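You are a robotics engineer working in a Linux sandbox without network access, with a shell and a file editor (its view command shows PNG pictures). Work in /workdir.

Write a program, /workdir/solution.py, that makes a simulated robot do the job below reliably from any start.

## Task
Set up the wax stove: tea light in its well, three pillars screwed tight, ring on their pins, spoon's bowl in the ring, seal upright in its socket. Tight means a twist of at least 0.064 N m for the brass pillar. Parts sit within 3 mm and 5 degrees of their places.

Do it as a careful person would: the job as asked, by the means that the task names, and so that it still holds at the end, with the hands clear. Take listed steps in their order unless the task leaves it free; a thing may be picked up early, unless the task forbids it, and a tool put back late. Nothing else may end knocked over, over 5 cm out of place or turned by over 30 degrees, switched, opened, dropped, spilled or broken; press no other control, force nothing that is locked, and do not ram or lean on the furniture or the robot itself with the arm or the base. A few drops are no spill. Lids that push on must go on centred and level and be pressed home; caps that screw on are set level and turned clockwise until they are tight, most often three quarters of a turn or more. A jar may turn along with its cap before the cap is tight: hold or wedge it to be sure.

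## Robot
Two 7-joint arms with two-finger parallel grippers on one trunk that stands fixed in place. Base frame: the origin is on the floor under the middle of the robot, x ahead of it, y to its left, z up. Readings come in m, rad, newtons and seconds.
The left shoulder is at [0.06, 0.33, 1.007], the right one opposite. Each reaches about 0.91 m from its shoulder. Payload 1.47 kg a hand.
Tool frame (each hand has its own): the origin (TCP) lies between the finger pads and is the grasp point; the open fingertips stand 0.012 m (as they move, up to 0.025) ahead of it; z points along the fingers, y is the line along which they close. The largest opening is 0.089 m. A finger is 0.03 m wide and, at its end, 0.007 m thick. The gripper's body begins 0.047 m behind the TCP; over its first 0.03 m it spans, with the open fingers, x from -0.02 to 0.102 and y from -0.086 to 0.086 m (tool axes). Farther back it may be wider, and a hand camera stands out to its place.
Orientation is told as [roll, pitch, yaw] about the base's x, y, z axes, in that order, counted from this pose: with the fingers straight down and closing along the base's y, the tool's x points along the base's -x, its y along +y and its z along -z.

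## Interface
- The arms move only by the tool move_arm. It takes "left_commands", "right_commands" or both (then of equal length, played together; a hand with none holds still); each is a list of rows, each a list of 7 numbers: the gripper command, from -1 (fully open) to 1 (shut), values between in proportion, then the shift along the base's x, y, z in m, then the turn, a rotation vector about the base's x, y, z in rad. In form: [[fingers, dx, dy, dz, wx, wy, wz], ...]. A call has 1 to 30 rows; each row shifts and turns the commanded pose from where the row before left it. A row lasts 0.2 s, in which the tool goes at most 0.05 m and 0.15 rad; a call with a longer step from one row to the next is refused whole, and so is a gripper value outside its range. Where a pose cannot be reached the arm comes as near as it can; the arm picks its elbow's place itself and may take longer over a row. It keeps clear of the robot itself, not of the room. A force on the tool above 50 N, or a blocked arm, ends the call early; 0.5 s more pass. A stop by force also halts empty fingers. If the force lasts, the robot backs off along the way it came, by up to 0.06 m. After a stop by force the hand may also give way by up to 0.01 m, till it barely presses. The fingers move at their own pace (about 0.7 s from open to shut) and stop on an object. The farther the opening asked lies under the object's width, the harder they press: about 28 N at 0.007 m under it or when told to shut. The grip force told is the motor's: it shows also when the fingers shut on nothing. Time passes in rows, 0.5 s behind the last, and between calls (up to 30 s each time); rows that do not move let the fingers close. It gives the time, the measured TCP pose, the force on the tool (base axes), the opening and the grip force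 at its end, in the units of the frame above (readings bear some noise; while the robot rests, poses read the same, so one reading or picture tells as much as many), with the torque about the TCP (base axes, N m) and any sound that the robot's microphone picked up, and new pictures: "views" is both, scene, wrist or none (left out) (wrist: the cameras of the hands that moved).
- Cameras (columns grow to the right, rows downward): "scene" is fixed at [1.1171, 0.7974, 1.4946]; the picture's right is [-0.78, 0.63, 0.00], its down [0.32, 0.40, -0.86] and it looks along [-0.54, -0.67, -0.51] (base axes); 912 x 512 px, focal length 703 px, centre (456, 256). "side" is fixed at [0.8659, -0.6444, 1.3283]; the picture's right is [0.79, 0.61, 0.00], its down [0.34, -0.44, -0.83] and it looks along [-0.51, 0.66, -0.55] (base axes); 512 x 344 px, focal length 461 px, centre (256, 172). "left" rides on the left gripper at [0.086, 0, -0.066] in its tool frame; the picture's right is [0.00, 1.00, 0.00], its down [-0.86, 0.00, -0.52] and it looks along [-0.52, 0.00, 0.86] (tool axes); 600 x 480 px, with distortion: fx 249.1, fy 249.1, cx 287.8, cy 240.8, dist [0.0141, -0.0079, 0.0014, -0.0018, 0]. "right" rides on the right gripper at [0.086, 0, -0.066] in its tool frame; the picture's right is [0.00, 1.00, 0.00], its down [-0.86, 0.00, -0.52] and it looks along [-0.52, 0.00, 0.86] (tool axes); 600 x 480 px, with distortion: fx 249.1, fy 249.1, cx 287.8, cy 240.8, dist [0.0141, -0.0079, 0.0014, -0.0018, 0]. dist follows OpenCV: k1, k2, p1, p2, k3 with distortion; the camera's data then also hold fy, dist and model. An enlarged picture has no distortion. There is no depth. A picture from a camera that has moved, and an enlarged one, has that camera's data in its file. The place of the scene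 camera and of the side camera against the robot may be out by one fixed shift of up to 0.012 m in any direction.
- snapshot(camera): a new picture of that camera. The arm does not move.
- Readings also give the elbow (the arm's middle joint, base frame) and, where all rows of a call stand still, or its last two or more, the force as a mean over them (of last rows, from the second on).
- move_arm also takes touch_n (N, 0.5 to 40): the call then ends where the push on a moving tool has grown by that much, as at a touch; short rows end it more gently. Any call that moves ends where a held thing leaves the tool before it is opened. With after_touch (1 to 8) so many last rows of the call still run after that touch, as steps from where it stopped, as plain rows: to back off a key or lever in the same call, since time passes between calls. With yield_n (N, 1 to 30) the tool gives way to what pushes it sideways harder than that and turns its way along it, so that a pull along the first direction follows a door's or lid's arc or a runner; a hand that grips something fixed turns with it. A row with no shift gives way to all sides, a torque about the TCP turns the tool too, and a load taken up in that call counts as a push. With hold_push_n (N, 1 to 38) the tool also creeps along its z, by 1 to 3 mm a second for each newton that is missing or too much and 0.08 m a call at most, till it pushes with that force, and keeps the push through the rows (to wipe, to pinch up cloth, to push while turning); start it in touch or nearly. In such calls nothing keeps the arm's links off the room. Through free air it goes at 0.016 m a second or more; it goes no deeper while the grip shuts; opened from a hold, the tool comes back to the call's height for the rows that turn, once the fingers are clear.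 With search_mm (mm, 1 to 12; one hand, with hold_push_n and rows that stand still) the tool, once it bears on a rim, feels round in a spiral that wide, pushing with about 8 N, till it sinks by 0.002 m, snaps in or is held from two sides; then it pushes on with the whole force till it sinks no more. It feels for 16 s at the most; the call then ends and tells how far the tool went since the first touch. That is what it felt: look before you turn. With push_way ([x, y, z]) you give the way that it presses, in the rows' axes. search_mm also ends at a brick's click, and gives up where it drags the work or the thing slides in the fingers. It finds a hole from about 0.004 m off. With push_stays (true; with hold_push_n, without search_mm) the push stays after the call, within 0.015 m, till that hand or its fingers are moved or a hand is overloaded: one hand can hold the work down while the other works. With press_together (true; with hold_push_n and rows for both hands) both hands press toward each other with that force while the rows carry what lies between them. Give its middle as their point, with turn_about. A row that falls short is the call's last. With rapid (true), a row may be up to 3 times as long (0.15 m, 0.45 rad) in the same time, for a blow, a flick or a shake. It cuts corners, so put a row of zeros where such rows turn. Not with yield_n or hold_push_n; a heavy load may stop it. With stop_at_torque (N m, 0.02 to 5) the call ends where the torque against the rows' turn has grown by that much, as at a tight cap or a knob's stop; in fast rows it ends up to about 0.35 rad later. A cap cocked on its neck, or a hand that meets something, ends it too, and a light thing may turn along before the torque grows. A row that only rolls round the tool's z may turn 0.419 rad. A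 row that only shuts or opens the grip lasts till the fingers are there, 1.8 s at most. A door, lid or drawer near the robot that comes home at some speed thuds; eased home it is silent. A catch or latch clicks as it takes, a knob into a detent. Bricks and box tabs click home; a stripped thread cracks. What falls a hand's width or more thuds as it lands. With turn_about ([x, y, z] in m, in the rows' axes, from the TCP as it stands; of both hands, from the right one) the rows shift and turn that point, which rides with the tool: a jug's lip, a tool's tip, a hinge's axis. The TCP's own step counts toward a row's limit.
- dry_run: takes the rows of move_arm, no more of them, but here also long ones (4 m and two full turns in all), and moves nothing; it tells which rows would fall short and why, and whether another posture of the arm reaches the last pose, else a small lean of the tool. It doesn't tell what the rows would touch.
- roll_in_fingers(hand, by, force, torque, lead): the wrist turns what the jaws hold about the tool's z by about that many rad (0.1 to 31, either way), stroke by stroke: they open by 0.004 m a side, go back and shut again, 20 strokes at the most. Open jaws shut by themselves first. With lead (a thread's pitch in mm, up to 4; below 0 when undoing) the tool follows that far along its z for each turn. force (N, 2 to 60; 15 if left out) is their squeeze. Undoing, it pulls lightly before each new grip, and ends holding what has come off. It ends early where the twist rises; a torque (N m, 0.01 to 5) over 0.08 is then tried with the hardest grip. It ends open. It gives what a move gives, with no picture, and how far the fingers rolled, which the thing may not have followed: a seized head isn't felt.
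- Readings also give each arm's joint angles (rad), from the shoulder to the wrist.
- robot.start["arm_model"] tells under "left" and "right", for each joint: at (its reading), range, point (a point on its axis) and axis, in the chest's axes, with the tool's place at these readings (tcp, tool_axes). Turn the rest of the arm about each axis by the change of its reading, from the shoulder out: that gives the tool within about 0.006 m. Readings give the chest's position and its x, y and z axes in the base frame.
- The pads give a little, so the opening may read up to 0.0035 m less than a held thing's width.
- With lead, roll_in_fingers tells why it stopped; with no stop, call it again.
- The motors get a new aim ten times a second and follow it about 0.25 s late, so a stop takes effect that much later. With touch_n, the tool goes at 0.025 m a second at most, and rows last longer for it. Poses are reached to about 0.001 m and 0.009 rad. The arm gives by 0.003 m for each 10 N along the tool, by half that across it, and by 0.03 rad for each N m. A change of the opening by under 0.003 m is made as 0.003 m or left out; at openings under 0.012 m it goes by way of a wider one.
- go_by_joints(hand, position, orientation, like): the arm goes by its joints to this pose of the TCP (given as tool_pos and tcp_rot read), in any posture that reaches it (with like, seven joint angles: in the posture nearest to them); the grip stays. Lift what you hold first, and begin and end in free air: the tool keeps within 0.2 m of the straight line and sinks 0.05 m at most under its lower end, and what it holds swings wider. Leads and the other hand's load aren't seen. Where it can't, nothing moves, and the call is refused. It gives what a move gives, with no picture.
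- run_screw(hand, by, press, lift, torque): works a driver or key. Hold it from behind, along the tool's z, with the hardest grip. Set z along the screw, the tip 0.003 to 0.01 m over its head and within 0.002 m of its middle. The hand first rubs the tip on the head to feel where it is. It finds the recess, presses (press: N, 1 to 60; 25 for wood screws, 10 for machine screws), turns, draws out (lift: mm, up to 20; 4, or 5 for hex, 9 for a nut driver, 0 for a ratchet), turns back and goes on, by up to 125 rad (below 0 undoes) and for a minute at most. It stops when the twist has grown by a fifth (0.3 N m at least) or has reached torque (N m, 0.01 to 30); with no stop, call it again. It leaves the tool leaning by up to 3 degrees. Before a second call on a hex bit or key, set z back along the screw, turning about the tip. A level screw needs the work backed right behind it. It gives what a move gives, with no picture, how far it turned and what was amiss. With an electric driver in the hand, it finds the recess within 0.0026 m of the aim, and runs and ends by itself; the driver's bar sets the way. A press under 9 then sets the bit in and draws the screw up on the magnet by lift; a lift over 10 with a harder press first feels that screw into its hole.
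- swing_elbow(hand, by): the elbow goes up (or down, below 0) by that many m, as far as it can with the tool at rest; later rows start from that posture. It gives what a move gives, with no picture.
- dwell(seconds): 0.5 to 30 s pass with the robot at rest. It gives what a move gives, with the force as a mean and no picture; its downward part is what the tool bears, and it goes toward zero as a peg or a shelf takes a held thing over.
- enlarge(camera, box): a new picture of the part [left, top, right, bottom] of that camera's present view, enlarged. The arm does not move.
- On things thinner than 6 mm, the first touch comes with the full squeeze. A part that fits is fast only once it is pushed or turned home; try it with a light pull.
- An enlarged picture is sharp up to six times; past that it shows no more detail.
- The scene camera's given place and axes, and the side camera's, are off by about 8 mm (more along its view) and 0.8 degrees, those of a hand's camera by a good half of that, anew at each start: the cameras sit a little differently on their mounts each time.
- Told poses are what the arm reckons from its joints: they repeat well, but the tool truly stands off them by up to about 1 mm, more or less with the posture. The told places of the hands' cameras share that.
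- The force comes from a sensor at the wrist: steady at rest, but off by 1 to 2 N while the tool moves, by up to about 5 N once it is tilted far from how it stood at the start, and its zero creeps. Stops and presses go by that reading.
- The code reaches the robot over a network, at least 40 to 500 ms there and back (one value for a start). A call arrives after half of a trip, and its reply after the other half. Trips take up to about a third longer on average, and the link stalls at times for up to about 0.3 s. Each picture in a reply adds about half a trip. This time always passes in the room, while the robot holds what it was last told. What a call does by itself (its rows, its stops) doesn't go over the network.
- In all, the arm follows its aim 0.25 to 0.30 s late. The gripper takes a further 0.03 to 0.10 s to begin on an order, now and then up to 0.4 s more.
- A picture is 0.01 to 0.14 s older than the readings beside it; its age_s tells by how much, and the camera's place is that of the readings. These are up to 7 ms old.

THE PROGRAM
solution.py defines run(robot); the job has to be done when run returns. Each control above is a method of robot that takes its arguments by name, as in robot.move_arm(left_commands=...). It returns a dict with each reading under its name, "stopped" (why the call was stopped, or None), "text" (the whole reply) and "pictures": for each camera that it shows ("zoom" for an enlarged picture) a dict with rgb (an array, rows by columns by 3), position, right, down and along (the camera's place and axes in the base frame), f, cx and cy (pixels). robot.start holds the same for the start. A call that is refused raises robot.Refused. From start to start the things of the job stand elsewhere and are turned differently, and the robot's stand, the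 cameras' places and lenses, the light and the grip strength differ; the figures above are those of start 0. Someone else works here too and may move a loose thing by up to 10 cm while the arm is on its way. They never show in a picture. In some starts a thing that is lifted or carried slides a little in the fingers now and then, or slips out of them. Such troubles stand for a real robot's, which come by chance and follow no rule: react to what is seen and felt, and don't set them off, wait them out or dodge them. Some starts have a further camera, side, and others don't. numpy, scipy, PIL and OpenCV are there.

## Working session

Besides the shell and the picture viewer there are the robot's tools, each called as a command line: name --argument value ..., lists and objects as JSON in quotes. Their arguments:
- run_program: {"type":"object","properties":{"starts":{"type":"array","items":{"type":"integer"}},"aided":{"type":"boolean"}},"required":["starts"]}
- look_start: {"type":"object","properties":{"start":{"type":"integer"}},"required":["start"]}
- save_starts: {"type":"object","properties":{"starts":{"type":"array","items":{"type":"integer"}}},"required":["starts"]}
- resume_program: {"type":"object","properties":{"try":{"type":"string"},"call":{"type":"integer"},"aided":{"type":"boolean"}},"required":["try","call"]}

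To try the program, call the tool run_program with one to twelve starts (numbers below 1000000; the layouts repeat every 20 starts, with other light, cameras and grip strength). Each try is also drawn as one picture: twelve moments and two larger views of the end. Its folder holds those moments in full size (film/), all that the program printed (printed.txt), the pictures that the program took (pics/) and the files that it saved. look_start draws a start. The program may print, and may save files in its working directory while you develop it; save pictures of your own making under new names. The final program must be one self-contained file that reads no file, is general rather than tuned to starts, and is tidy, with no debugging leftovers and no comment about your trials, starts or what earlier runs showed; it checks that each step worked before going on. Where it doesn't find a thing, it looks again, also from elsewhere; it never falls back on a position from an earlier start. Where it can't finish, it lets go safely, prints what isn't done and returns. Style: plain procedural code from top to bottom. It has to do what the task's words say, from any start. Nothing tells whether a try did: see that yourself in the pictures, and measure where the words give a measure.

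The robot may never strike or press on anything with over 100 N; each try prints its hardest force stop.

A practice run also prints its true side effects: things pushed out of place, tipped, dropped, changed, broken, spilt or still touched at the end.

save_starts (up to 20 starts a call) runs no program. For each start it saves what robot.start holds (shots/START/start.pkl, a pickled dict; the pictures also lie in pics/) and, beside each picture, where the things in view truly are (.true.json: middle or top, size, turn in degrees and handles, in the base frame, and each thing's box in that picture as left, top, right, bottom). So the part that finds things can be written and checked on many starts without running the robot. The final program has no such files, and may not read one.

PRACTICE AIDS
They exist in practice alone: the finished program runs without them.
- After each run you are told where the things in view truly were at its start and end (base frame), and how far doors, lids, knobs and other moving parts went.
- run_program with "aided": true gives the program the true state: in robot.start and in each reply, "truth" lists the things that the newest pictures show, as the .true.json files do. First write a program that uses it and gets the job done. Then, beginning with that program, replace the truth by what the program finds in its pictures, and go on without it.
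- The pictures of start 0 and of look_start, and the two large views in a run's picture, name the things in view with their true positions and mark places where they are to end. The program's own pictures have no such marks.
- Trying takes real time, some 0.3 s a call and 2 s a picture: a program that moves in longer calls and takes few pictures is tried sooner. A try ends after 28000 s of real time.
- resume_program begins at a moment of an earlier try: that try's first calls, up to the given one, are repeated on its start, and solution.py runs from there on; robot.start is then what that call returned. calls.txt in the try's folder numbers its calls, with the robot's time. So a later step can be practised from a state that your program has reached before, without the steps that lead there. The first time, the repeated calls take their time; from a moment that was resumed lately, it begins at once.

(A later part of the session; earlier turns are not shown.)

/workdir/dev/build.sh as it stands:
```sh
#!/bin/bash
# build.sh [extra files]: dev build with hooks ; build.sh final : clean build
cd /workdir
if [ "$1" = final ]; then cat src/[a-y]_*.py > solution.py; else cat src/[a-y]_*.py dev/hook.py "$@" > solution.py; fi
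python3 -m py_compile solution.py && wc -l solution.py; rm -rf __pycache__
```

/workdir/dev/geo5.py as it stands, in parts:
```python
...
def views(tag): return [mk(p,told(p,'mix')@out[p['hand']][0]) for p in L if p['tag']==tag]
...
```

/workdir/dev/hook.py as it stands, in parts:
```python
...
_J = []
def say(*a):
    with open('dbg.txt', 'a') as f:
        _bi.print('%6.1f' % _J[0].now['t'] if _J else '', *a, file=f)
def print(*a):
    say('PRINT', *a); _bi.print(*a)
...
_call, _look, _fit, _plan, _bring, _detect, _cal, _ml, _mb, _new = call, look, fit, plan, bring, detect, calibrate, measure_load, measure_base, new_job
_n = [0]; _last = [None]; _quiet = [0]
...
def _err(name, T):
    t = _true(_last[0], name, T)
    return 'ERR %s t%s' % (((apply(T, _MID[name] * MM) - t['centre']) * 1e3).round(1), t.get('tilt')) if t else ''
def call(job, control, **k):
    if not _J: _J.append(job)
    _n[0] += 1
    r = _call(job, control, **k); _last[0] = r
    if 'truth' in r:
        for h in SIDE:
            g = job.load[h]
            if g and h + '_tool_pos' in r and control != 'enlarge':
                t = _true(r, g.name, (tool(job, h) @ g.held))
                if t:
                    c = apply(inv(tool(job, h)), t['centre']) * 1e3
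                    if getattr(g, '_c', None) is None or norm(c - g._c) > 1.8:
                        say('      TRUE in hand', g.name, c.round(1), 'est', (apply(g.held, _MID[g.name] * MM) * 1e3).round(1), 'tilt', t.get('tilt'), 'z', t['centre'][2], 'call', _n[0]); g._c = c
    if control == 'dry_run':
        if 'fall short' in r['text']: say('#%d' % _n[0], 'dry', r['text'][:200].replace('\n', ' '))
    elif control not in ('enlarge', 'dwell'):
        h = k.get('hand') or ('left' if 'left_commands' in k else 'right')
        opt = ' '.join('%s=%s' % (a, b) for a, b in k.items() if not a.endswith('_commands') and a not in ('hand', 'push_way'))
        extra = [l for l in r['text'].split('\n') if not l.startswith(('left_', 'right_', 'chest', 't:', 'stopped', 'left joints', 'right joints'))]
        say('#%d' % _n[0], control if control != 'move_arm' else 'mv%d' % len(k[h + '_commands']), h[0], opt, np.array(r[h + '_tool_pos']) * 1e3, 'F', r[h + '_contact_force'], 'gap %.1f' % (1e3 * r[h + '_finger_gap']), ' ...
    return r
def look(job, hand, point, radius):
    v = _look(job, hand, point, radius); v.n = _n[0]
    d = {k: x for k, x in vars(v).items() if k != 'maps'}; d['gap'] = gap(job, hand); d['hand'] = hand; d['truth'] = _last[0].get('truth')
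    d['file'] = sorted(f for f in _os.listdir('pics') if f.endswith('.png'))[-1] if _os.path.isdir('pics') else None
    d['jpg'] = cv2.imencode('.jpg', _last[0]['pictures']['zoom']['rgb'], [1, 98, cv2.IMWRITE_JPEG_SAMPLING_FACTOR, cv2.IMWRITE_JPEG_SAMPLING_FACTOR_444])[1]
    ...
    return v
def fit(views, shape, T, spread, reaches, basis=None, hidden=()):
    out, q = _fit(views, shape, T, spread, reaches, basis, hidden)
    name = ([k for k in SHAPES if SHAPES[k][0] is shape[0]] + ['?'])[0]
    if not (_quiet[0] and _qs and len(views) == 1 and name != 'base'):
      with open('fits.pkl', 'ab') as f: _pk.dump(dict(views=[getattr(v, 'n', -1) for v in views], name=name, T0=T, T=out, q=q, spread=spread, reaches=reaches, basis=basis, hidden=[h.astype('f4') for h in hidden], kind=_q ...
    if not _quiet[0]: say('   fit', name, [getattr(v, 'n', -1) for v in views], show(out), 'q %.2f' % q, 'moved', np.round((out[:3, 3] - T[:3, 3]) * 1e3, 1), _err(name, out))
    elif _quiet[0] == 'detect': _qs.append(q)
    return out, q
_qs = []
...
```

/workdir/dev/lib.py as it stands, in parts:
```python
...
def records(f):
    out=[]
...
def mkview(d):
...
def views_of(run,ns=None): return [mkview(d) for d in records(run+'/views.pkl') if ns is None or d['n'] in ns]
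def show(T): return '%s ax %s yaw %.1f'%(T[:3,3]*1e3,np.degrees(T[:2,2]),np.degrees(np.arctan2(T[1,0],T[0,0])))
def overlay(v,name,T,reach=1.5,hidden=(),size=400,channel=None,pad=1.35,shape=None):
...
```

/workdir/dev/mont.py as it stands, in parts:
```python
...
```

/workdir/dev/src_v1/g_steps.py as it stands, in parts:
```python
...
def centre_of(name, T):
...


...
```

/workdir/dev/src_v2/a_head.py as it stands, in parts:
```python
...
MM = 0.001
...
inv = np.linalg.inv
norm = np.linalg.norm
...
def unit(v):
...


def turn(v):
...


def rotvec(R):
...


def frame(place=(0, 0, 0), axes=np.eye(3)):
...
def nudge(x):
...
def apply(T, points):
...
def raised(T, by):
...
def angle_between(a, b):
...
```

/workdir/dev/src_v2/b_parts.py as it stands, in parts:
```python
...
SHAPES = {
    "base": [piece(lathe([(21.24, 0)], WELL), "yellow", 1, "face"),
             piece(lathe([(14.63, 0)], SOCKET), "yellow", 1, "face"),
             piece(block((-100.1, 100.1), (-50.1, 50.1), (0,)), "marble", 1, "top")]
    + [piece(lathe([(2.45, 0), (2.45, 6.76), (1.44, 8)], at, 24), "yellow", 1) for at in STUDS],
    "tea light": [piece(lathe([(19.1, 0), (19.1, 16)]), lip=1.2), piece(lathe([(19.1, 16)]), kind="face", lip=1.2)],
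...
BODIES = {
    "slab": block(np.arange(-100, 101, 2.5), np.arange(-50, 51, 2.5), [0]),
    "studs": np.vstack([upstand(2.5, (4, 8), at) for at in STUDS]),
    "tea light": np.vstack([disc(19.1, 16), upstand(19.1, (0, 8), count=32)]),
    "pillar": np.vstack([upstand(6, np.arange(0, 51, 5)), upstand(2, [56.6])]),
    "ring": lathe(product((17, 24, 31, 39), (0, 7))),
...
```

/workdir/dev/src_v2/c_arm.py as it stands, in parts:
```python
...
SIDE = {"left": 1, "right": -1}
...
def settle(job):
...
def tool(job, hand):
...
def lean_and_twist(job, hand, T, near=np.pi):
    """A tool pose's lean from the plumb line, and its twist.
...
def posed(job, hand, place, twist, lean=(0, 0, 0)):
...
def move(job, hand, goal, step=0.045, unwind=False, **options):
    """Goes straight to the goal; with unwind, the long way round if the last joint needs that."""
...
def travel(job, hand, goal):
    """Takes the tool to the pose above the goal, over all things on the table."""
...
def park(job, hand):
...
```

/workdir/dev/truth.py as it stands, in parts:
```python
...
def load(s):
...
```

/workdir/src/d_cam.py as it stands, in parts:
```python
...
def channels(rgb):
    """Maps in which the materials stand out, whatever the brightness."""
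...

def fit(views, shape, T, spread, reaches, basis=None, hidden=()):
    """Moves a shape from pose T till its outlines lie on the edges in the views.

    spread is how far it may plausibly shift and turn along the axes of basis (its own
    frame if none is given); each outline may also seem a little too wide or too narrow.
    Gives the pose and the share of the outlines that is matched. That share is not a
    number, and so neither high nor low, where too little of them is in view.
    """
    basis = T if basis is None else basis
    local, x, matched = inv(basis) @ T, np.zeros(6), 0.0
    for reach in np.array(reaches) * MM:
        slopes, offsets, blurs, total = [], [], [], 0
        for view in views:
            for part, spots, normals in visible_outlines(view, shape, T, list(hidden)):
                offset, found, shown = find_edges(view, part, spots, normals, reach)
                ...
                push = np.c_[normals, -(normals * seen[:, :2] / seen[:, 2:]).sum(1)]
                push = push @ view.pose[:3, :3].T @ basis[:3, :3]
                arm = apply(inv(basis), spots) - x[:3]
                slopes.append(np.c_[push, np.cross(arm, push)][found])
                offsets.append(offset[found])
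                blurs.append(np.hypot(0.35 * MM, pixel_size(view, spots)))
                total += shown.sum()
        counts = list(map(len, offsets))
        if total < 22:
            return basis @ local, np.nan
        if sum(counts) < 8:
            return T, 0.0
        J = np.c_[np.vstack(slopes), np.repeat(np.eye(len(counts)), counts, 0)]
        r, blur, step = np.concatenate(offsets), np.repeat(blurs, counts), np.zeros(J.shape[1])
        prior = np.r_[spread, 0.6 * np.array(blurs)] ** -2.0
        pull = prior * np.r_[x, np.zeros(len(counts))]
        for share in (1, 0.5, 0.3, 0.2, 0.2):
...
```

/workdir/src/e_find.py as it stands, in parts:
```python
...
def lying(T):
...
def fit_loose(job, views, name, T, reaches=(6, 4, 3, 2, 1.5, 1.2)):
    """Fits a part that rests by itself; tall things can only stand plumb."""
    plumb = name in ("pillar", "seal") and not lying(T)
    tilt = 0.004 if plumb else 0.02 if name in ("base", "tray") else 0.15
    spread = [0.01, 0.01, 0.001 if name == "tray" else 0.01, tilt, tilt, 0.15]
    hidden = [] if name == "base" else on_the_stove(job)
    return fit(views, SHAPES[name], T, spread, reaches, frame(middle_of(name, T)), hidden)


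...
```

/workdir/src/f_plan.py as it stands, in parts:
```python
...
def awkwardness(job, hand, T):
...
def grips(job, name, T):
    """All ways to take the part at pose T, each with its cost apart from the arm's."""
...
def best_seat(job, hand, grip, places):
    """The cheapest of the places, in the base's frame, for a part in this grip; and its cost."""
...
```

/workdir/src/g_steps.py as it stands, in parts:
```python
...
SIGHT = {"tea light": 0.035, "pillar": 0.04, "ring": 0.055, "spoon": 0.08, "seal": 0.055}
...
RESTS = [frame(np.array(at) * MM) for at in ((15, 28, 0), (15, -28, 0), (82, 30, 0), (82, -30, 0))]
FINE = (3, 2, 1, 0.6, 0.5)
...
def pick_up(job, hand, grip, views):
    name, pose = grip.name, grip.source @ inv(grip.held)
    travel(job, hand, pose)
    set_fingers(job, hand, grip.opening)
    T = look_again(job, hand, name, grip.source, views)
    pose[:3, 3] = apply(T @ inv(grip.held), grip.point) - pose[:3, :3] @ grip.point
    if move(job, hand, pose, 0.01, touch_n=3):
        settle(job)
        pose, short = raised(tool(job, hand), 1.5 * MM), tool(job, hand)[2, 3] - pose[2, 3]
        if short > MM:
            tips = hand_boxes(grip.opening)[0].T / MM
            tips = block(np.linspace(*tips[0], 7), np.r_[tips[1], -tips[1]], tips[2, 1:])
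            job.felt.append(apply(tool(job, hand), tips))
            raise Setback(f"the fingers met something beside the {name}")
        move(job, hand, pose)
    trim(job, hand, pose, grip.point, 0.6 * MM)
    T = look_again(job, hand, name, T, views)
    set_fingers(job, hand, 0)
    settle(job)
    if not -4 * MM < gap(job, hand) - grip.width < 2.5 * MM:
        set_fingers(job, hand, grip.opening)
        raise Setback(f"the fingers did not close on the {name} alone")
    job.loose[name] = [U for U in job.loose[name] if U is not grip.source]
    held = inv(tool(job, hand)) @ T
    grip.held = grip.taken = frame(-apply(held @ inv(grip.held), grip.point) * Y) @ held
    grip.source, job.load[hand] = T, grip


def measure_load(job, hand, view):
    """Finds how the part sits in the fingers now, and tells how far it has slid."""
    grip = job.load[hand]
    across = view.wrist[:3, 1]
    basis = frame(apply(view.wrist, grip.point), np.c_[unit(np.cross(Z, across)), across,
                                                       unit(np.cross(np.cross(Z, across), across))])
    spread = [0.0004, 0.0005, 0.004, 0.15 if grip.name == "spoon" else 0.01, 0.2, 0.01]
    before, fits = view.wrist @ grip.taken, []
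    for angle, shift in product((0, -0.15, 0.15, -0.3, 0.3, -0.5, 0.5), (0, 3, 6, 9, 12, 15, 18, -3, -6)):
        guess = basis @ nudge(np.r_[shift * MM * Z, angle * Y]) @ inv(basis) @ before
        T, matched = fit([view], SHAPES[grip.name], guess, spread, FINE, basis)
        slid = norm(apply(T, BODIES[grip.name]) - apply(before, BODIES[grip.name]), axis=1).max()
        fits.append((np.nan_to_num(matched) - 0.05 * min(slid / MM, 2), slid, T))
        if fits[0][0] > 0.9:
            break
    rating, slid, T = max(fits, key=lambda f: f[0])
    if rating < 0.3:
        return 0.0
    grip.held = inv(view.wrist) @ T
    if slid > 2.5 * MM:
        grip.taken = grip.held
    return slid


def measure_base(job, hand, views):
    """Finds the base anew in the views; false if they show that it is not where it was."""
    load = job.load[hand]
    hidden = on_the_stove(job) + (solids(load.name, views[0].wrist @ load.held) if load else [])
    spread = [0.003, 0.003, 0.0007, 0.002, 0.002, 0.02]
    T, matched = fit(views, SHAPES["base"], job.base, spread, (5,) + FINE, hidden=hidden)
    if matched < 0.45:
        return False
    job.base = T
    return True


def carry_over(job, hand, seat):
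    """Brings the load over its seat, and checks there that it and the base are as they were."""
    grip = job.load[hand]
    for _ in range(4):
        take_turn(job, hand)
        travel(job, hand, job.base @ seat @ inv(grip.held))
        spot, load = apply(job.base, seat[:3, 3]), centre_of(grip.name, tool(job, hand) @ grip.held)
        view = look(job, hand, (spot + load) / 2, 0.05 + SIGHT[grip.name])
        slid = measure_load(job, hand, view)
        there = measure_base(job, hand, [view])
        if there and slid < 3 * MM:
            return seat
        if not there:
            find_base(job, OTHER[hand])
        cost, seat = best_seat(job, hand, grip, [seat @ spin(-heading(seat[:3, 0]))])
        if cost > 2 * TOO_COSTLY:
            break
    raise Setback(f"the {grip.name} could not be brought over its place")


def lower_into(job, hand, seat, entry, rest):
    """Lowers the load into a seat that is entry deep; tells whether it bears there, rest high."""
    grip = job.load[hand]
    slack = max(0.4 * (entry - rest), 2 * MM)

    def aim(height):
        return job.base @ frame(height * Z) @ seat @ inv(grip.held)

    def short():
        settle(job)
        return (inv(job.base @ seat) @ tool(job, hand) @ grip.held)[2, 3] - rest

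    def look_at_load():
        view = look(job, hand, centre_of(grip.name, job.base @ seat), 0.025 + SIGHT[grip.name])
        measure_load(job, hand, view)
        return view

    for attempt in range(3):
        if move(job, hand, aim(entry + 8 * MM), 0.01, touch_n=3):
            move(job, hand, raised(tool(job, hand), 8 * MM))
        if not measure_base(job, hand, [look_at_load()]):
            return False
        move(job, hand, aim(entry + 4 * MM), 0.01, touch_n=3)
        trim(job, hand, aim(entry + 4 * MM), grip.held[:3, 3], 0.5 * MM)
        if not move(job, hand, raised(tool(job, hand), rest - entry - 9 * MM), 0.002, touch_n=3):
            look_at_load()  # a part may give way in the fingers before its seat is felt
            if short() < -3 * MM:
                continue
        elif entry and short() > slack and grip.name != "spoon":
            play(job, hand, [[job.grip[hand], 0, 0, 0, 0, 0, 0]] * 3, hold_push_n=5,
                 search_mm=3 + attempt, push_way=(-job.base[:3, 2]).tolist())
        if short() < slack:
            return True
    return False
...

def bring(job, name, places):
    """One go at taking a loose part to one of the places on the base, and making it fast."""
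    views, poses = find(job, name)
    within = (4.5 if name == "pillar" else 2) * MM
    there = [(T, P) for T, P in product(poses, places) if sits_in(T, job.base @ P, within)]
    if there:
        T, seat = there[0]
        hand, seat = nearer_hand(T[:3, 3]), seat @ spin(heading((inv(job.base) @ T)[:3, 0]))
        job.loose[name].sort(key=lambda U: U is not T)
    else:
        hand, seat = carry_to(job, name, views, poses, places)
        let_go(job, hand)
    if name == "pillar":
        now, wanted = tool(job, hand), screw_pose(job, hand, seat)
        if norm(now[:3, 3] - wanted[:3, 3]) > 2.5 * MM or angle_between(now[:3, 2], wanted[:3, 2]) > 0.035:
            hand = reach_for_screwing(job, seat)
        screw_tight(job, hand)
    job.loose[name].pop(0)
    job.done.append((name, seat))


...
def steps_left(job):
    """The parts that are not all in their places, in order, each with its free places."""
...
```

View /workdir/runs/011_start45/film.png

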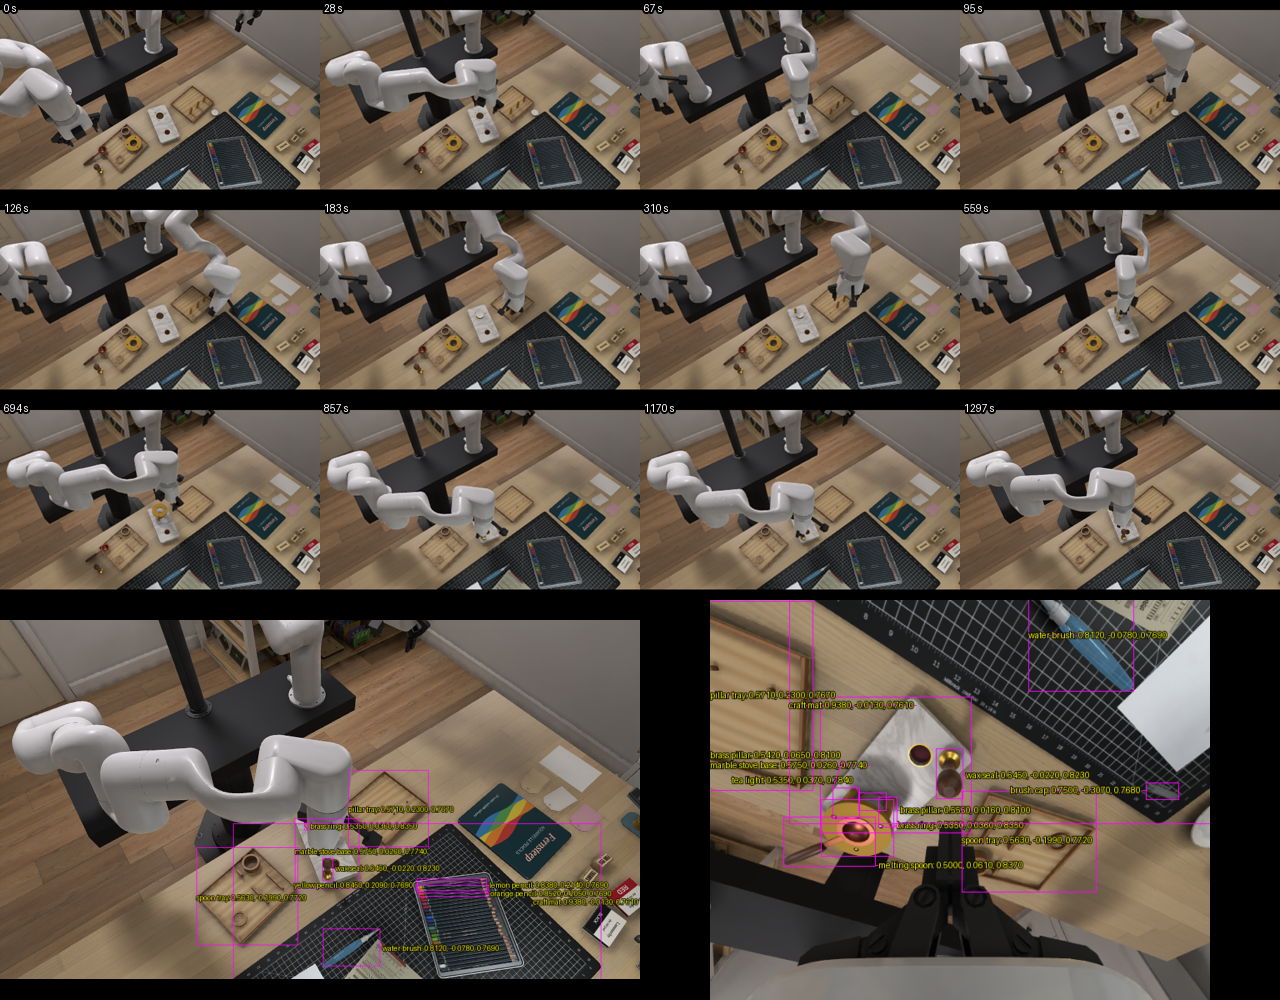

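```bash
cd /workdir
cat > dev/t7.py <<'E'
exec(open('dev/lib.py').read())
# in-hand pillar: blanked or bare, hypotheses
import time
TN={'tea light': 'tea light', 'pillar': 'brass pillar'}
for run in sys.argv[1:]:
    log=[l for l in open('runs/%s/dbg.txt'%run) if ' load [' in l]
    ns=[int(l.split('[')[1].split(']')[0]) for l in log]
    for d in records('runs/%s/views.pkl'%run):
        if d['n'] not in ns or not .0110<d['gap']<.0122: continue
        L=d['truth']; L=L['things'] if isinstance(L,dict) else L
        c=[apply(inv(d['wrist']),t['centre']) for t in L if t['name']=='brass pillar' and 'centre' in t]
        c=[x for x in c if norm(x-[0,0,.0165])<.006]
        if not c: continue
        v=mkview(d); b=SimpleNamespace(**vars(v)); b.maps=channels(v.rgb)
        held=frame([0,0,.045],turn(np.pi*X)); line='%s %d true %s'%(run[-2:],v.n,(c[0]*1e3).round(1))
        basis=v.wrist
        for w in (v,b):
            out=[]
            for angle, shift in product((0,-.15,.15,-.3,.3),(0,3,6,9,12,15,-3,-6)):
                T,q=fit([w],SHAPES['pillar'],basis@nudge(np.r_[shift*MM*Z,angle*Y])@held,[0.0004, 0.0005, 0.004,0.01, 0.2, 0.01],FINE,basis)
                out.append((q,inv(v.wrist)@T))
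            q,T=out[0]; far=[np.nan_to_num(o[0]) for o in out if norm(o[1][:3,3]-T[:3,3])>.003]
            line+=' | %s %.1f q %.2f far %.2f'%((apply(T,[0,0,.0285])*1e3).round(1),np.degrees(T[0,2]),q,max(far))
        print(line,flush=True)
E
sed -i 's/if total < 22:/if total < 12:/' src/d_cam.py; python3 dev/t7.py 011_start42 011_start43 011_start47 011_start49 2>&1 | cut -c1-170
```

```text
42 118 true [-0.7 -0.  17. ] | [-0.1 -0.  16.5] 0.4 q 1.00 far 0.79 | [-0.1 -0.  16.5] 0.1 q 0.69 far 0.76
42 121 true [-0.2 -0.  17.1] | [-0.1  0.  16.6] 0.3 q 0.88 far 0.69 | [-0.   0.2 16.6] -0.1 q 0.75 far 0.73
42 161 true [ 0.8 -0.  16. ] | [-0.1  0.  16.2] 0.5 q 1.00 far 0.70 | [-0.1  0.  16.2] 0.1 q 0.77 far 0.67
42 165 true [ 0.1  0.  17.3] | [-0.1 -0.1 16.8] 0.5 q 0.92 far 0.81 | [-0.2 -0.3 16.8] 0.6 q 0.92 far 0.81
42 168 true [ 0.4 -0.5 16.9] | [-0.2 -0.  16.8] 0.5 q 1.00 far 0.83 | [-0.1 -0.3 16.7] 0.4 q 0.86 far 0.80
42 171 true [-0.  -0.5 17.6] | [-0.2 -0.  16.8] 0.5 q 1.00 far 0.86 | [-0.1 -0.3 16.8] 0.4 q 0.89 far 0.78
42 202 true [ 1.   0.1 17.5] | [ 0.2 -0.  17. ] -0.6 q 1.00 far 0.79 | [ 0.3 -0.1 17. ] -0.9 q 0.73 far 0.80
42 205 true [ 0.6  0.8 17.8] | [ 0.2 -0.  17. ] -0.8 q 0.88 far 0.72 | [ 0.3 -0.1 17. ] -1.2 q 0.72 far 0.72
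43 108 true [-0.2  0.  16.3] | [-0.   0.1 15.6] 0.0 q 0.90 far 0.83 | [ 0.1 -0.  15.5] -0.3 q 0.75 far 0.71
43 111 true [ 0.2  0.8 17.9] | [ 0.   0.1 17.4] -0.0 q 0.96 far 0.71 | [ 0.1 -0.1 17.4] -0.2 q 0.81 far 0.69
43 184 true [ 0.1  0.6 18.8] | [-0.   0.1 18.6] 0.2 q 1.00 far 0.71 | [ 0.   0.  18.6] -0.1 q 0.76 far 0.70
43 187 true [ 1.  -0.1 19.4] | [ 0.   0.1 20. ] 0.0 q 0.93 far 0.71 | [ 0.1 -0.1 20. ] -0.2 q 0.82 far 0.73
43 234 true [ 0.6  0.2 16. ] | [-0.2  0.  16.3] 0.6 q 0.95 far 0.70 | [-0.2 -0.1 16.3] 0.5 q 0.77 far 0.68
43 237 true [ 0.  -0.2 16.7] | [-0.5  0.1 17.4] 1.8 q 0.71 far 0.75 | [-0.5 -0.1 17.5] 1.8 q 0.74 far 0.78
43 240 true [-0.  -0.2 16.2] | [-0.1  0.1 16.3] 0.4 q 0.95 far 0.71 | [-0.1 -0.1 16.2] 0.3 q 0.81 far 0.74
43 244 true [ 0.3 -0.3 16.8] | [-0.2  0.1 16.3] 0.6 q 0.96 far 0.82 | [-0.1 -0.  16.3] 0.3 q 0.74 far 0.74
47 112 true [-1.2  0.  17.7] | [-0.2  0.  16.2] 0.8 q 0.95 far 1.00 | [-0.2 -0.2 16.2] 0.5 q 0.71 far 0.84
47 116 true [-0.5 -0.6 17.4] | [-0.2  0.  16.3] 0.8 q 1.00 far 1.00 | [-0.2 -0.2 16.3] 0.7 q 0.64 far 0.86
47 119 true [-0.1  0.  16.7] | [-0.1  0.  16.1] 0.4 q 0.92 far 0.79 | [-0.1 -0.  16.1] 0.2 q 0.67 far 0.63
47 163 true [-0.1  0.1 17.8] | [-0.1  0.  16.4] 0.3 q 1.00 far 1.00 | [-0.  -0.1 16.4] 0.1 q 0.71 far 0.79
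47 167 true [-0.6  0.1 17.5] | [-0.1  0.  16.5] 0.4 q 1.00 far 1.00 | [-0.1 -0.2 16.5] 0.3 q 0.72 far 0.93
47 170 true [-0.4  0.5 17.7] | [ 0.1  0.  16.3] -0.3 q 0.83 far 0.71 | [ 0.1 -0.1 16.3] -0.3 q 0.66 far 0.69
47 216 true [-0.2 -0.3 17.7] | [ 0.   0.  16.6] -0.1 q 1.00 far 1.00 | [-0.  -0.  16.9] 0.0 q 0.68 far 0.84
47 220 true [-0.1  0.6 17.7] | [ 0.1 -0.  16.3] -0.4 q 0.95 far 0.94 | [-0.1 -0.3 16.9] 0.3 q 0.66 far 0.92
47 224 true [-0.1  0.5 17.9] | [ 0.1  0.  16.4] -0.3 q 1.00 far 1.00 | [-0.  -0.3 16.7] 0.1 q 0.67 far 0.92
47 227 true [-0.1  0.  17.3] | [ 0.1 -0.  16.4] -0.3 q 1.00 far 1.00 | [-0.1 -0.3 17.1] 0.5 q 0.71 far 0.93
47 230 true [-0.3  0.3 17.8] | [-0.   0.  16.9] 0.0 q 1.00 far 0.80 | [ 0.  -0.1 16.9] -0.1 q 0.69 far 0.68
49 118 true [-0.8 -0.1 15.6] | [-0.2  0.  16. ] 0.5 q 1.00 far 0.74 | [-0.1  0.1 16. ] 0.3 q 0.73 far 0.82
49 121 true [-0.5 -0.1 15.5] | [-0.1  0.  16.1] 0.4 q 0.85 far 0.70 | [-0.1  0.1 16.1] 0.2 q 0.73 far 0.68
49 157 true [-0.1 -0.2 15.6] | [-0.1  0.1 15.7] 0.2 q 0.80 far 0.69 | [-0.   0.2 15.7] -0.1 q 0.67 far 0.73
49 160 true [-0.6  0.2 15.7] | [-0.1  0.1 15.8] 0.2 q 0.63 far 0.75 | [ 0.   0.2 15.8] -0.1 q 0.72 far 0.79
49 202 true [-0.2 -0.4 15.6] | [ 0.1  0.  16.7] -0.2 q 1.00 far 1.00 | [ 0.1  0.1 16.8] -0.5 q 0.74 far 0.73
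49 205 true [ 0.9 -0.6 15.7] | [ 0.1  0.  16.8] -0.3 q 0.93 far 0.73 | [ 0.1  0.1 16.8] -0.6 q 0.73 far 0.77
```

```bash
cd /workdir && python3 - <<'E'
g='src/g_steps.py'
s=open(g).read()
a=s.index('def measure_load'); b=s.index('def measure_base')
s=s[:a]+'''def fit_load(view, grip):
    """The pose of a held part: about as it was taken, or else as little slid as the view allows."""
    across = view.wrist[:3, 1]
    level = unit(np.cross(Z, across))
    basis = frame(apply(view.wrist, grip.point), np.c_[level, across, np.cross(level, across)])
    spread = [0.0004, 0.0005, 0.004, 0.15 if grip.name == "spoon" else 0.01,
              0.02 if grip.name == "tea light" else 0.2, 0.01]
    before, fits = view.wrist @ grip.taken, []
    for angle, shift in product((0, -0.15, 0.15, -0.3, 0.3, -0.5, 0.5), (0, 3, 6, 9, 12, 15, 18, -3, -6)):
        guess = basis @ nudge(np.r_[shift * MM * Z, angle * Y]) @ inv(basis) @ before
        T, matched = fit([view], SHAPES[grip.name], guess, spread, FINE, basis)
        if matched > 0.6:
            if angle == shift == 0:
                return T
            fits.append((matched - 0.5 * abs(angle) - 0.005 * abs(shift), T))
    return max(fits, key=lambda f: f[0])[1] if fits else view.wrist @ grip.held


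def measure_load(job, hand):
    """Finds how the part sits in the fingers now; tells whether it has slid."""
    grip = job.load[hand]
    settle(job)
    view = look(job, hand, centre_of(grip.name, tool(job, hand) @ grip.held), 1.2 * SIGHT[grip.name])
    grip.held = inv(view.wrist) @ fit_load(view, grip)
    slid = norm(apply(grip.held - grip.taken, BODIES[grip.name]), axis=1).max() > 3 * MM
    if slid:
        grip.taken = grip.held
    return slid


'''+s[b:]
open(g,'w').write(s)
E
cat > dev/t7.py <<'E'
exec(open('dev/lib.py').read())
# recover from assumed slides
import re,time
rng=np.random.default_rng(0)
res={}
for run in sys.argv[1:]:
    F=[f for f in records('runs/%s/fits.pkl'%run) if f['name']!='base' and f['spread'][2]==.004]
    best={}
    for f in F: best.setdefault(f['views'][0],f)
    for d in records('runs/%s/views.pkl'%run):
        f=best.get(d['n'])
        if not f or not f['q']>.7: continue
        name=f['name']; v=mkview(d); true=f['T']; basis=f['basis']
        if name=='pillar' and abs((inv(v.wrist)@true)[2,3]-.045)>.006: continue
        for shift,ang in ((0,0),(4,0),(7,.03),(11,0),(2,.1),(5,-.2)):
            wrong=basis@nudge(np.r_[-shift*MM*Z,ang*Y])@inv(basis)@true
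            g=SimpleNamespace(name=name,point=apply(inv(v.wrist),basis[:3,3]),taken=inv(v.wrist)@wrong,held=inv(v.wrist)@wrong)
            T=fit_load(v,g)
            res.setdefault((name,shift,ang),[]).append(norm(T[:3,3]-true[:3,3])*1e3+19*angle_between(T[:3,2],true[:3,2]))
for k in sorted(res): print(k,np.sort(res[k]).round(1)[-12:],len(res[k]))
E
sed -i 's/if not (_quiet\[0\] and _qs and/if not (_quiet[0] and _qs and/' dev/hook.py; time python3 dev/t7.py 011_start41 011_start43 011_start47 011_start49 2>&1 | cut -c1-170
```

```text
('pillar', 0, 0) [0.  0.  0.  0.  0.1 0.1 0.1 0.1 0.1 0.3 0.7 1.1] 17
('pillar', 2, 0.1) [0.3 0.3 0.3 0.3 0.3 0.3 0.3 0.3 0.3 0.3 0.5 3.6] 17
('pillar', 4, 0) [ 0.1  0.1  0.1  0.1  0.1  0.2  3.2  4.7  4.7  9.5 10.4 11. ] 17
('pillar', 5, -0.2) [ 0.8  0.8  0.9  0.9  0.9  0.9  1.   1.   9.2  9.7  9.7 10.7] 17
('pillar', 7, 0.03) [ 0.1  0.1  0.2  0.2  0.2  0.2  0.2  9.   9.7 10.1 10.5 11.1] 17
('pillar', 11, 0) [ 0.1  0.1  0.1  0.1  0.1  0.1  0.1  0.1  9.6 10.  10.8 11.1] 17
('ring', 0, 0) [0.  0.1 0.1 0.1 0.1 0.2 0.2 0.2] 8
('ring', 2, 0.1) [0.1 0.1 0.3 0.3 0.3 0.4 0.4 0.4] 8
('ring', 4, 0) [0.1 0.1 0.2 0.2 0.2 0.2 0.2 0.2] 8
('ring', 5, -0.2) [0.  0.  0.2 0.2 0.3 0.3 0.4 0.4] 8
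('ring', 7, 0.03) [0.  0.  0.2 0.2 0.3 0.3 0.3 0.3] 8
('ring', 11, 0) [0.1 0.1 0.1 0.1 0.2 0.2 0.2 0.2] 8
('seal', 0, 0) [0.  0.  0.  0.  0.1 0.1 0.1 0.1] 8
('seal', 2, 0.1) [0.2 0.2 0.2 0.3 0.3 0.3 0.3 0.3] 8
('seal', 4, 0) [0.1 0.1 0.1 0.1 0.1 0.1 0.1 0.2] 8
('seal', 5, -0.2) [0.7 0.7 0.7 0.8 0.8 0.9 0.9 1. ] 8
('seal', 7, 0.03) [0.2 0.2 0.2 0.4 0.4 1.7 1.7 2.6] 8
('seal', 11, 0) [0.  0.  0.1 0.1 0.1 0.1 0.1 0.4] 8
('spoon', 0, 0) [0.1 0.1 0.2 0.2 0.2 0.3 0.3 0.3 0.5] 9
('spoon', 2, 0.1) [0.1 0.2 0.2 0.2 0.3 0.3 0.6 0.6 0.7] 9
('spoon', 4, 0) [0.2 0.4 0.4 0.5 0.5 0.6 0.9 1.  1.3] 9
('spoon', 5, -0.2) [1.9 2.2 2.3 2.4 2.4 2.5 2.6 2.6 3.1] 9
('spoon', 7, 0.03) [0.1 0.8 0.8 0.9 1.  1.2 1.3 1.3 1.5] 9
('spoon', 11, 0) [0.1 0.2 0.2 0.6 1.4 1.9 2.8 3.3 4.6] 9
('tea light', 0, 0) [0.2 0.2 0.2 0.2 0.2 0.3 0.3 0.3] 8
('tea light', 2, 0.1) [2.8 2.9 3.  3.  3.  3.  3.4 4.2] 8
('tea light', 4, 0) [0.1 0.1 0.1 0.2 0.2 0.2 0.2 0.3] 8
('tea light', 5, -0.2) [2.  2.  2.  2.1 2.1 2.1 2.3 2.3] 8
('tea light', 7, 0.03) [0.4 0.4 0.5 0.5 0.6 0.6 0.7 0.8] 8
('tea light', 11, 0) [0.1 0.1 0.1 0.1 0.2 0.2 0.3 0.3] 8
real	2m43.013s
user	2m27.928s
sys	0m0.178s
```

```bash
cd /workdir && python3 - <<'E'
g='src/g_steps.py'
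s=open(g).read()
a=s.index('    before, fits = view.wrist @ grip.taken'); b=s.index('def measure_load')
s=s[:a]+'''    before, best = inv(basis) @ view.wrist @ grip.taken, (0.3, view.wrist @ grip.held)
    for angle, shift in product((0, -0.15, 0.15, -0.3, 0.3, -0.5, 0.5), (0, 3, 6, 9, 12, 15, 18, -3, -6)):
        if best[0] < 0.9 - abs(angle):
            guess = basis @ nudge(np.r_[shift * MM * Z, angle * Y]) @ before
            T, matched = fit([view], SHAPES[grip.name], guess, spread, FINE, basis)
            slide = inv(basis) @ T @ inv(before)
            rating = matched - norm(rotvec(slide[:3, :3])) - 5 * norm(slide[:3, 3])
            if matched > 0.55 and rating > best[0]:
                best = rating, T
    return best[1]


'''+s[b:]
open(g,'w').write(s)
E
time python3 dev/t7.py 011_start41 011_start43 011_start47 011_start49 2>&1 | cut -c1-170
```

```text
('pillar', 0, 0) [ 0.   0.   0.   0.   0.1  0.1  0.1  0.1  1.1  9.6 10.  10.4] 17
('pillar', 2, 0.1) [ 0.1  0.1  0.1  0.2  0.3  0.3  0.3  0.3  9.8 10.3 10.8 11.4] 17
('pillar', 4, 0) [ 0.1  0.1  0.1  0.1  0.1  0.1  0.1  0.1  9.5 10.1 10.4 11. ] 17
('pillar', 5, -0.2) [ 0.8  0.8  0.8  0.8  0.8  1.5  2.   9.2  9.7 10.1 11.7 13.3] 17
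('pillar', 7, 0.03) [ 0.1  0.1  0.1  0.1  0.1  0.2  0.2  0.2  9.7 10.1 10.5 11.1] 17
('pillar', 11, 0) [ 0.1  0.1  0.1  0.1  0.1  0.1  0.1  0.1  9.6 10.1 10.3 11. ] 17
('ring', 0, 0) [0.  0.  0.1 0.1 0.1 0.2 0.2 0.2] 8
('ring', 2, 0.1) [0.  0.1 0.1 0.1 0.3 0.4 0.4 0.6] 8
('ring', 4, 0) [0.  0.1 0.1 0.1 0.2 0.2 0.2 0.2] 8
('ring', 5, -0.2) [0.  0.4 0.4 0.5 0.8 0.8 0.8 0.9] 8
('ring', 7, 0.03) [0.  0.  0.2 0.2 0.2 0.2 0.3 0.3] 8
('ring', 11, 0) [0.  0.1 0.1 0.1 0.1 0.2 0.2 0.2] 8
('seal', 0, 0) [0.  0.  0.  0.  0.1 0.1 0.1 0.1] 8
('seal', 2, 0.1) [0.1 0.2 0.2 0.3 0.3 0.5 0.5 0.5] 8
('seal', 4, 0) [0.1 0.1 0.1 0.1 0.1 0.1 0.1 0.2] 8
('seal', 5, -0.2) [0.5 0.6 0.6 0.7 0.7 0.7 0.8 1. ] 8
('seal', 7, 0.03) [0.1 0.1 0.1 0.1 0.3 0.3 0.4 0.4] 8
('seal', 11, 0) [0.  0.  0.1 0.1 0.1 0.1 0.1 0.4] 8
('spoon', 0, 0) [0.1 0.1 0.2 0.2 0.2 0.3 0.3 0.3 0.5] 9
('spoon', 2, 0.1) [0.2 0.3 0.3 0.3 0.6 0.8 1.1 1.1 1.3] 9
('spoon', 4, 0) [0.1 0.2 0.4 0.4 0.5 0.5 0.6 0.9 1. ] 9
('spoon', 5, -0.2) [0.8 2.2 2.3 2.4 2.4 2.5 2.6 3.1 3.5] 9
('spoon', 7, 0.03) [0.1 0.1 0.1 0.1 0.2 0.2 0.5 0.8 0.9] 9
('spoon', 11, 0) [0.1 0.1 0.2 0.2 0.2 0.2 0.3 0.3 0.6] 9
('tea light', 0, 0) [0.1 0.2 0.3 0.3 0.4 0.4 0.5 0.5] 8
('tea light', 2, 0.1) [0.6 0.6 0.7 0.7 1.5 2.4 2.7 3. ] 8
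('tea light', 4, 0) [0.1 0.2 0.3 0.3 0.4 0.5 0.5 0.5] 8
('tea light', 5, -0.2) [1.9 2.  2.  2.  2.  2.1 2.3 2.3] 8
('tea light', 7, 0.03) [0.4 0.4 0.5 0.5 0.5 0.6 0.6 0.8] 8
('tea light', 11, 0) [0.1 0.1 0.2 0.3 0.4 0.4 0.5 0.5] 8
real	1m7.395s
user	1m4.221s
sys	0m0.194s
```

```bash
cd /workdir && cat > /tmp/a.py <<'E'
exec(open('dev/lib.py').read())
run='runs/011_start42'
S=records(run+'/states.pkl')
print([s[0] for s in S])
job=SimpleNamespace(**[s for s in S if s[0]==234][0][1])
T=job.loose['pillar'][0]; print(show(T)); 
for n,U in job.fixed: print(n,show(U))
places=dict(steps_left(job))['pillar']
G=sorted(grips(job,'pillar',T),key=lambda g:g.cost)
for g in G[:12]:
    print('%.1f'%g.cost,show(g.held),g.opening,[ '%.2f %.1f %.1f %.1f'%(lean_and_twist(job,h,T@inv(g.held))[1],awkwardness(job,h,T@inv(g.held)),best_seat(job,h,g,places)[0],best_seat(job,h,g,RESTS)[0]) for h in SIDE])
V=views_of(run,[225,228,285,288])
from PIL import Image
Image.fromarray(np.hstack([overlay(v,'pillar',T,size=300,pad=2) for v in V])).save('/tmp/o.png')
E
python3 /tmp/a.py
```

```text
[50, 96, 139, 182, 222, 234, 246, 258, 270, 282, 336, 421]
[539.07 354.78 774.05] ax [  0.24 -57.28] yaw 88.5
tray [502.42 -87.19 759.27] ax [0.01 0.04] yaw -93.6
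tray floor [502.42 -87.19 759.27] ax [0.01 0.04] yaw -93.6
fittings [502.42 -87.19 759.27] ax [0.01 0.04] yaw -93.6
tray [485.39 364.56 758.79] ax [0.06 0.07] yaw 75.8
tray floor [485.39 364.56 758.79] ax [0.06 0.07] yaw 75.8
```

View /tmp/o.png

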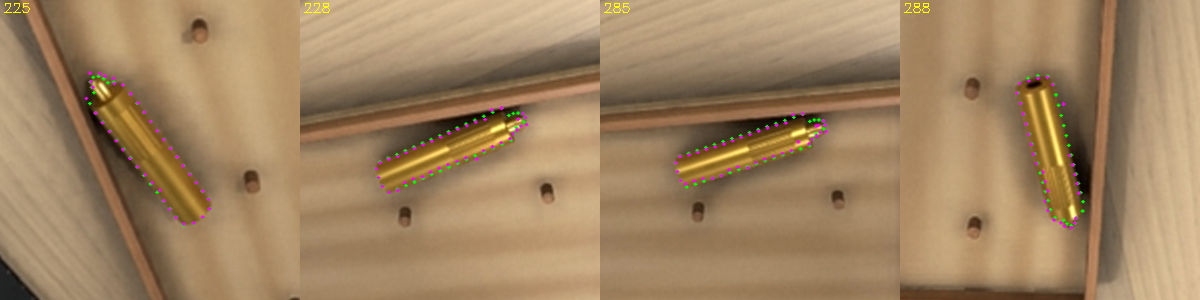

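```bash
cd /workdir && cat > /tmp/a.py <<'E'
exec(open('dev/lib.py').read())
ims=[]
for run in ['011_start41','011_start43','011_start47','011_start49']:
    F=[f for f in records('runs/%s/fits.pkl'%run) if f['name']=='pillar' and f['spread'][2]==.004]
    best={}
    for f in F: best.setdefault(f['views'][0],f)
    for d in records('runs/%s/views.pkl'%run):
        f=best.get(d['n'])
        if not f or not f['q']>.7: continue
        name=f['name']; v=mkview(d); true=f['T']; basis=f['basis']
        if name=='pillar' and abs((inv(v.wrist)@true)[2,3]-.045)>.006: continue
        for shift,ang in ((0,0),(7,0.03)):
            wrong=basis@nudge(np.r_[-shift*MM*Z,ang*Y])@inv(basis)@true
            g=SimpleNamespace(name=name,point=apply(inv(v.wrist),basis[:3,3]),taken=inv(v.wrist)@wrong,held=inv(v.wrist)@wrong)
            T=fit_load(v,g)
            if norm(T[:3,3]-true[:3,3])>.003:
                print(run,v.n,shift,show(inv(v.wrist)@true),'%.2f'%f['q'],show(inv(v.wrist)@T))
                if len(ims)<8: ims+=[overlay(v,name,true,size=300),overlay(v,name,T,size=300)]
from PIL import Image
Image.fromarray(np.vstack([np.hstack(ims[:4]),np.hstack(ims[4:])])).save('/tmp/o.png')
E
python3 /tmp/a.py
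```

```text
011_start47 116 0 [-4.91  0.05 49.75] ax [ 7.83 -0.15] yaw -79.0 0.71 [ 0.06  0.05 43.73] ax [ 2.57 -0.14] yaw -78.9
011_start47 116 7 [-4.91  0.05 49.75] ax [ 7.83 -0.15] yaw -79.0 0.71 [ 0.15  0.05 43.63] ax [ 2.64 -0.15] yaw -78.9
011_start47 119 0 [-4.92  0.   50.1 ] ax [ 7.79 -0.15] yaw -79.0 0.82 [ 0.47  0.05 43.56] ax [ 2.05 -0.16] yaw -78.9
011_start47 119 7 [-4.92  0.   50.1 ] ax [ 7.79 -0.15] yaw -79.0 0.82 [ 0.5   0.06 43.52] ax [ 1.91 -0.13] yaw -78.9
011_start47 167 0 [-4.87 -0.01 50.29] ax [ 7.67 -0.04] yaw -79.7 0.78 [ 0.36  0.03 43.97] ax [ 2.12 -0.05] yaw -79.6
011_start47 167 7 [-4.87 -0.01 50.29] ax [ 7.67 -0.04] yaw -79.7 0.78 [ 0.44  0.03 43.88] ax [ 2.19 -0.06] yaw -79.6
011_start47 170 7 [-4.83  0.08 50.74] ax [ 7.54 -0.08] yaw -79.7 0.74 [ 0.96  0.13 43.64] ax [ 1.59 -0.09] yaw -79.6
```

View /tmp/o.png

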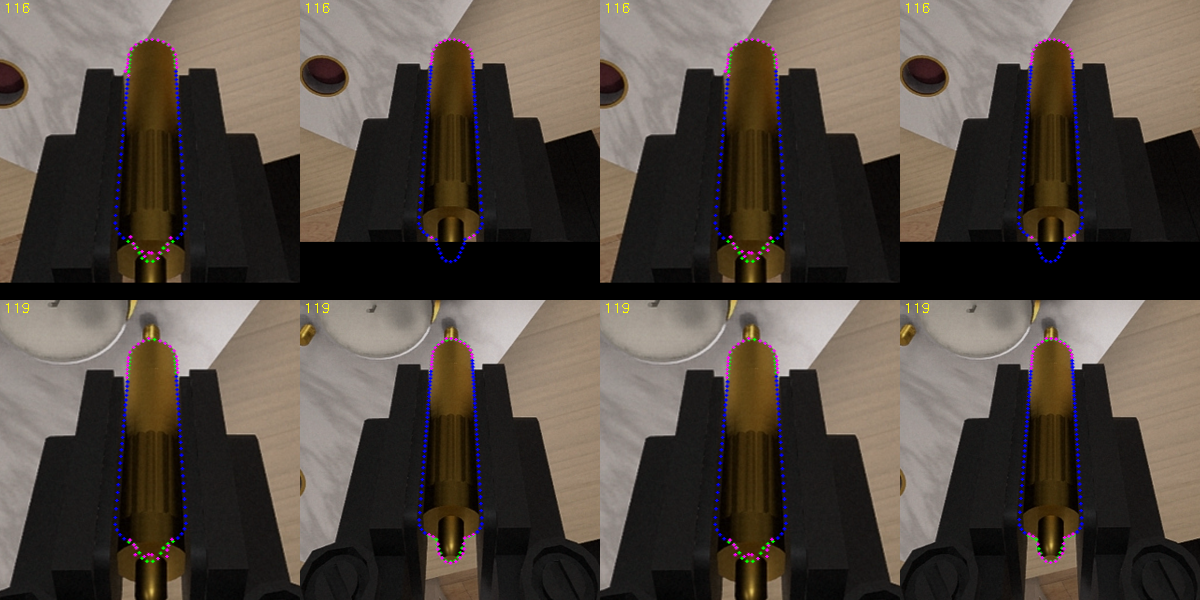

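```bash
cd /workdir && python3 - <<'E'
def sub(f,a,b):
    s=open(f).read(); assert s.count(a)==1,(f,a,s.count(a)); open(f,'w').write(s.replace(a,b))
g='src/g_steps.py'
sub(g,'''        spot, load = apply(job.base, seat[:3, 3]), centre_of(grip.name, tool(job, hand) @ grip.held)
        view = look(job, hand, (spot + load) / 2, 0.05 + SIGHT[grip.name])
        slid = measure_load(job, hand, view)
        there = measure_base(job, hand, [view])
        if there and slid < 3 * MM:
''','''        slid = measure_load(job, hand)
        there = measure_base(job, hand, [look(job, hand, job.base[:3, 3], 0.11)])
        if there and not slid:
''')
sub(g,'''    def look_at_load():
        view = look(job, hand, centre_of(grip.name, job.base @ seat), 0.025 + SIGHT[grip.name])
        measure_load(job, hand, view)
        return view

''','')
sub(g,'''        if not measure_base(job, hand, [look_at_load()]):
''','''        measure_load(job, hand)
        if not measure_base(job, hand, [look(job, hand, apply(job.base, seat[:3, 3] / 2), 0.085)]):
''')
sub(g,'look_at_load()  #','measure_load(job, hand)  #')
sub(g,'slack = max(0.4 * (entry - rest), 2 * MM)','slack = max(0.5 * (entry - rest), 2 * MM)')
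sub(g,'''    grip.source, job.load[hand] = T, grip
''','''    grip.source, job.load[hand] = T, grip
    move(job, hand, raised(tool(job, hand), 15 * MM), 0.005)
''')
sub(g,'''    T, matched = fit(views, SHAPES["base"], job.base, spread, (5,) + FINE, hidden=hidden)
''','''    T, matched = fit(views, SHAPES["base"], job.base, spread, (5,) + FINE, hidden=hidden, least=25)
''')
sub(g,'''                         FINE, hidden=hidden)
        newest''','''                         FINE, hidden=hidden, least=25)
        newest''')
c='src/d_cam.py'
sub(c,'basis=None, hidden=()):','basis=None, hidden=(), least=12):')
sub(c,'if total < 12:','if total < least:')
sub(c,'where too little of them is in view.','where less than least points of them are in view.')
sub('src/e_find.py','''    plumb = name in ("pillar", "seal") and not lying(T)
''','''    plumb = name in ("tea light", "pillar", "seal") and not lying(T)
''')
h='dev/hook.py'
sub(h,'''def fit(views, shape, T, spread, reaches, basis=None, hidden=()):
    out, q = _fit(views, shape, T, spread, reaches, basis, hidden)''','''def fit(views, shape, T, spread, reaches, basis=None, hidden=(), **k):
    out, q = _fit(views, shape, T, spread, reaches, basis, hidden, **k)''')
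s=open(h).read(); a=s.index('def measure_load'); b=s.index('def bring')
s=s[:a]+'''def measure_load(job, hand):
    b = job.load[hand].held; _quiet[0] = 'detect'; del _qs[:]; s = _ml(job, hand); _quiet[0] = 0
    say('   load [%d]' % _n[0], show(job.load[hand].held), 'moved', ((job.load[hand].held - b)[:3, 3] * 1e3).round(1), 'q %.2f max %.2f n %d' % (_qs[0], np.nan_to_num(_qs).max(), len(_qs)), 'SLID' if s else '', _err(job.load[hand].name, tool(job, hand) @ job.load[hand].held)); return s
'''+s[b:]
s=s.replace("""'j7 %.1f' % r[h + '_joint angles'][6]""","""'j7 ' + ','.join('%.1f' % r[h + '_joint angles'][i] for i in (0, 2, 4, 6))""")
open(h,'w').write(s)
E
sed -i 's/j7 -\\?\[0-9.\]\*/j7 [-0-9.,]*/g' dev/lg.sh; cat dev/lg.sh
cat > dev/res.py <<'E'
def new_job(robot):
    L = []
    with open('/workdir/runs/%s/states.pkl' % _RUN, 'rb') as f:
        while True:
            try: L.append(_pk.load(f))
            except EOFError: break
    st = [s for s in L if s[0] == _CALL][0]
    job = SimpleNamespace(robot=robot, now=robot.start, lens=L[0][2], **st[1]); _n[0] = _CALL
    job.settled = False; _J.append(job); settle(job)
    return job
def get_bearings(job): pass
E
cat > /tmp/x.py <<'E'
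_RUN,_CALL='011_start45',%d
def assemble(job):
    J=lambda: say(job.now['right_joint angles'], job.now['right_elbow'], job.now['left_joint angles'])
    J(); park(job,'right'); J()
    r=call(job,'go_by_joints',hand='right',position=list(job.now['right_tool_pos']),orientation=list(job.now['right_tcp_rot']),like=[1.0,-0.3,0,2,0,1.3,-1.8]); J(); settle(job); J()
    job.parked.discard('right')
    for y in (-.3,-.1,.1,-.3,.1,-.3,.1):
        for tw in (.6,3,5.5):
            travel(job,'right',posed(job,'right',np.array([.55,y,.92]),tw)); say(y,tw); J()
E
grep "BRING seal" runs/011_start45/dbg.txt | head -1
```

```text
#!/bin/bash
# lg.sh run from to : condensed log
awk -v a=${2:-0} -v b=${3:-99999} '$1>=a && $1<=b' runs/$1/dbg.txt | grep -v "detect .*\] *$" | grep -v " mv[0-9]* [lr]  \[.*j7 [-0-9.,]* *$" | sed 's/  */ /g; s/\[ /[/g; s/the twist at the wrist rose to the torque asked for/TIGHT/; s/ax \[/[/; s/ (left hand)//; s/ (right hand)//; s/ j7 [-0-9.,]*//' | cut -c1-${4:-190}
 759.7 BRING seal after call 317
```

```bash
cd /workdir && sed -i 's/%d$/317/' /tmp/x.py && dev/build.sh dev/res.py /tmp/x.py
```

```text
1429 solution.py
```

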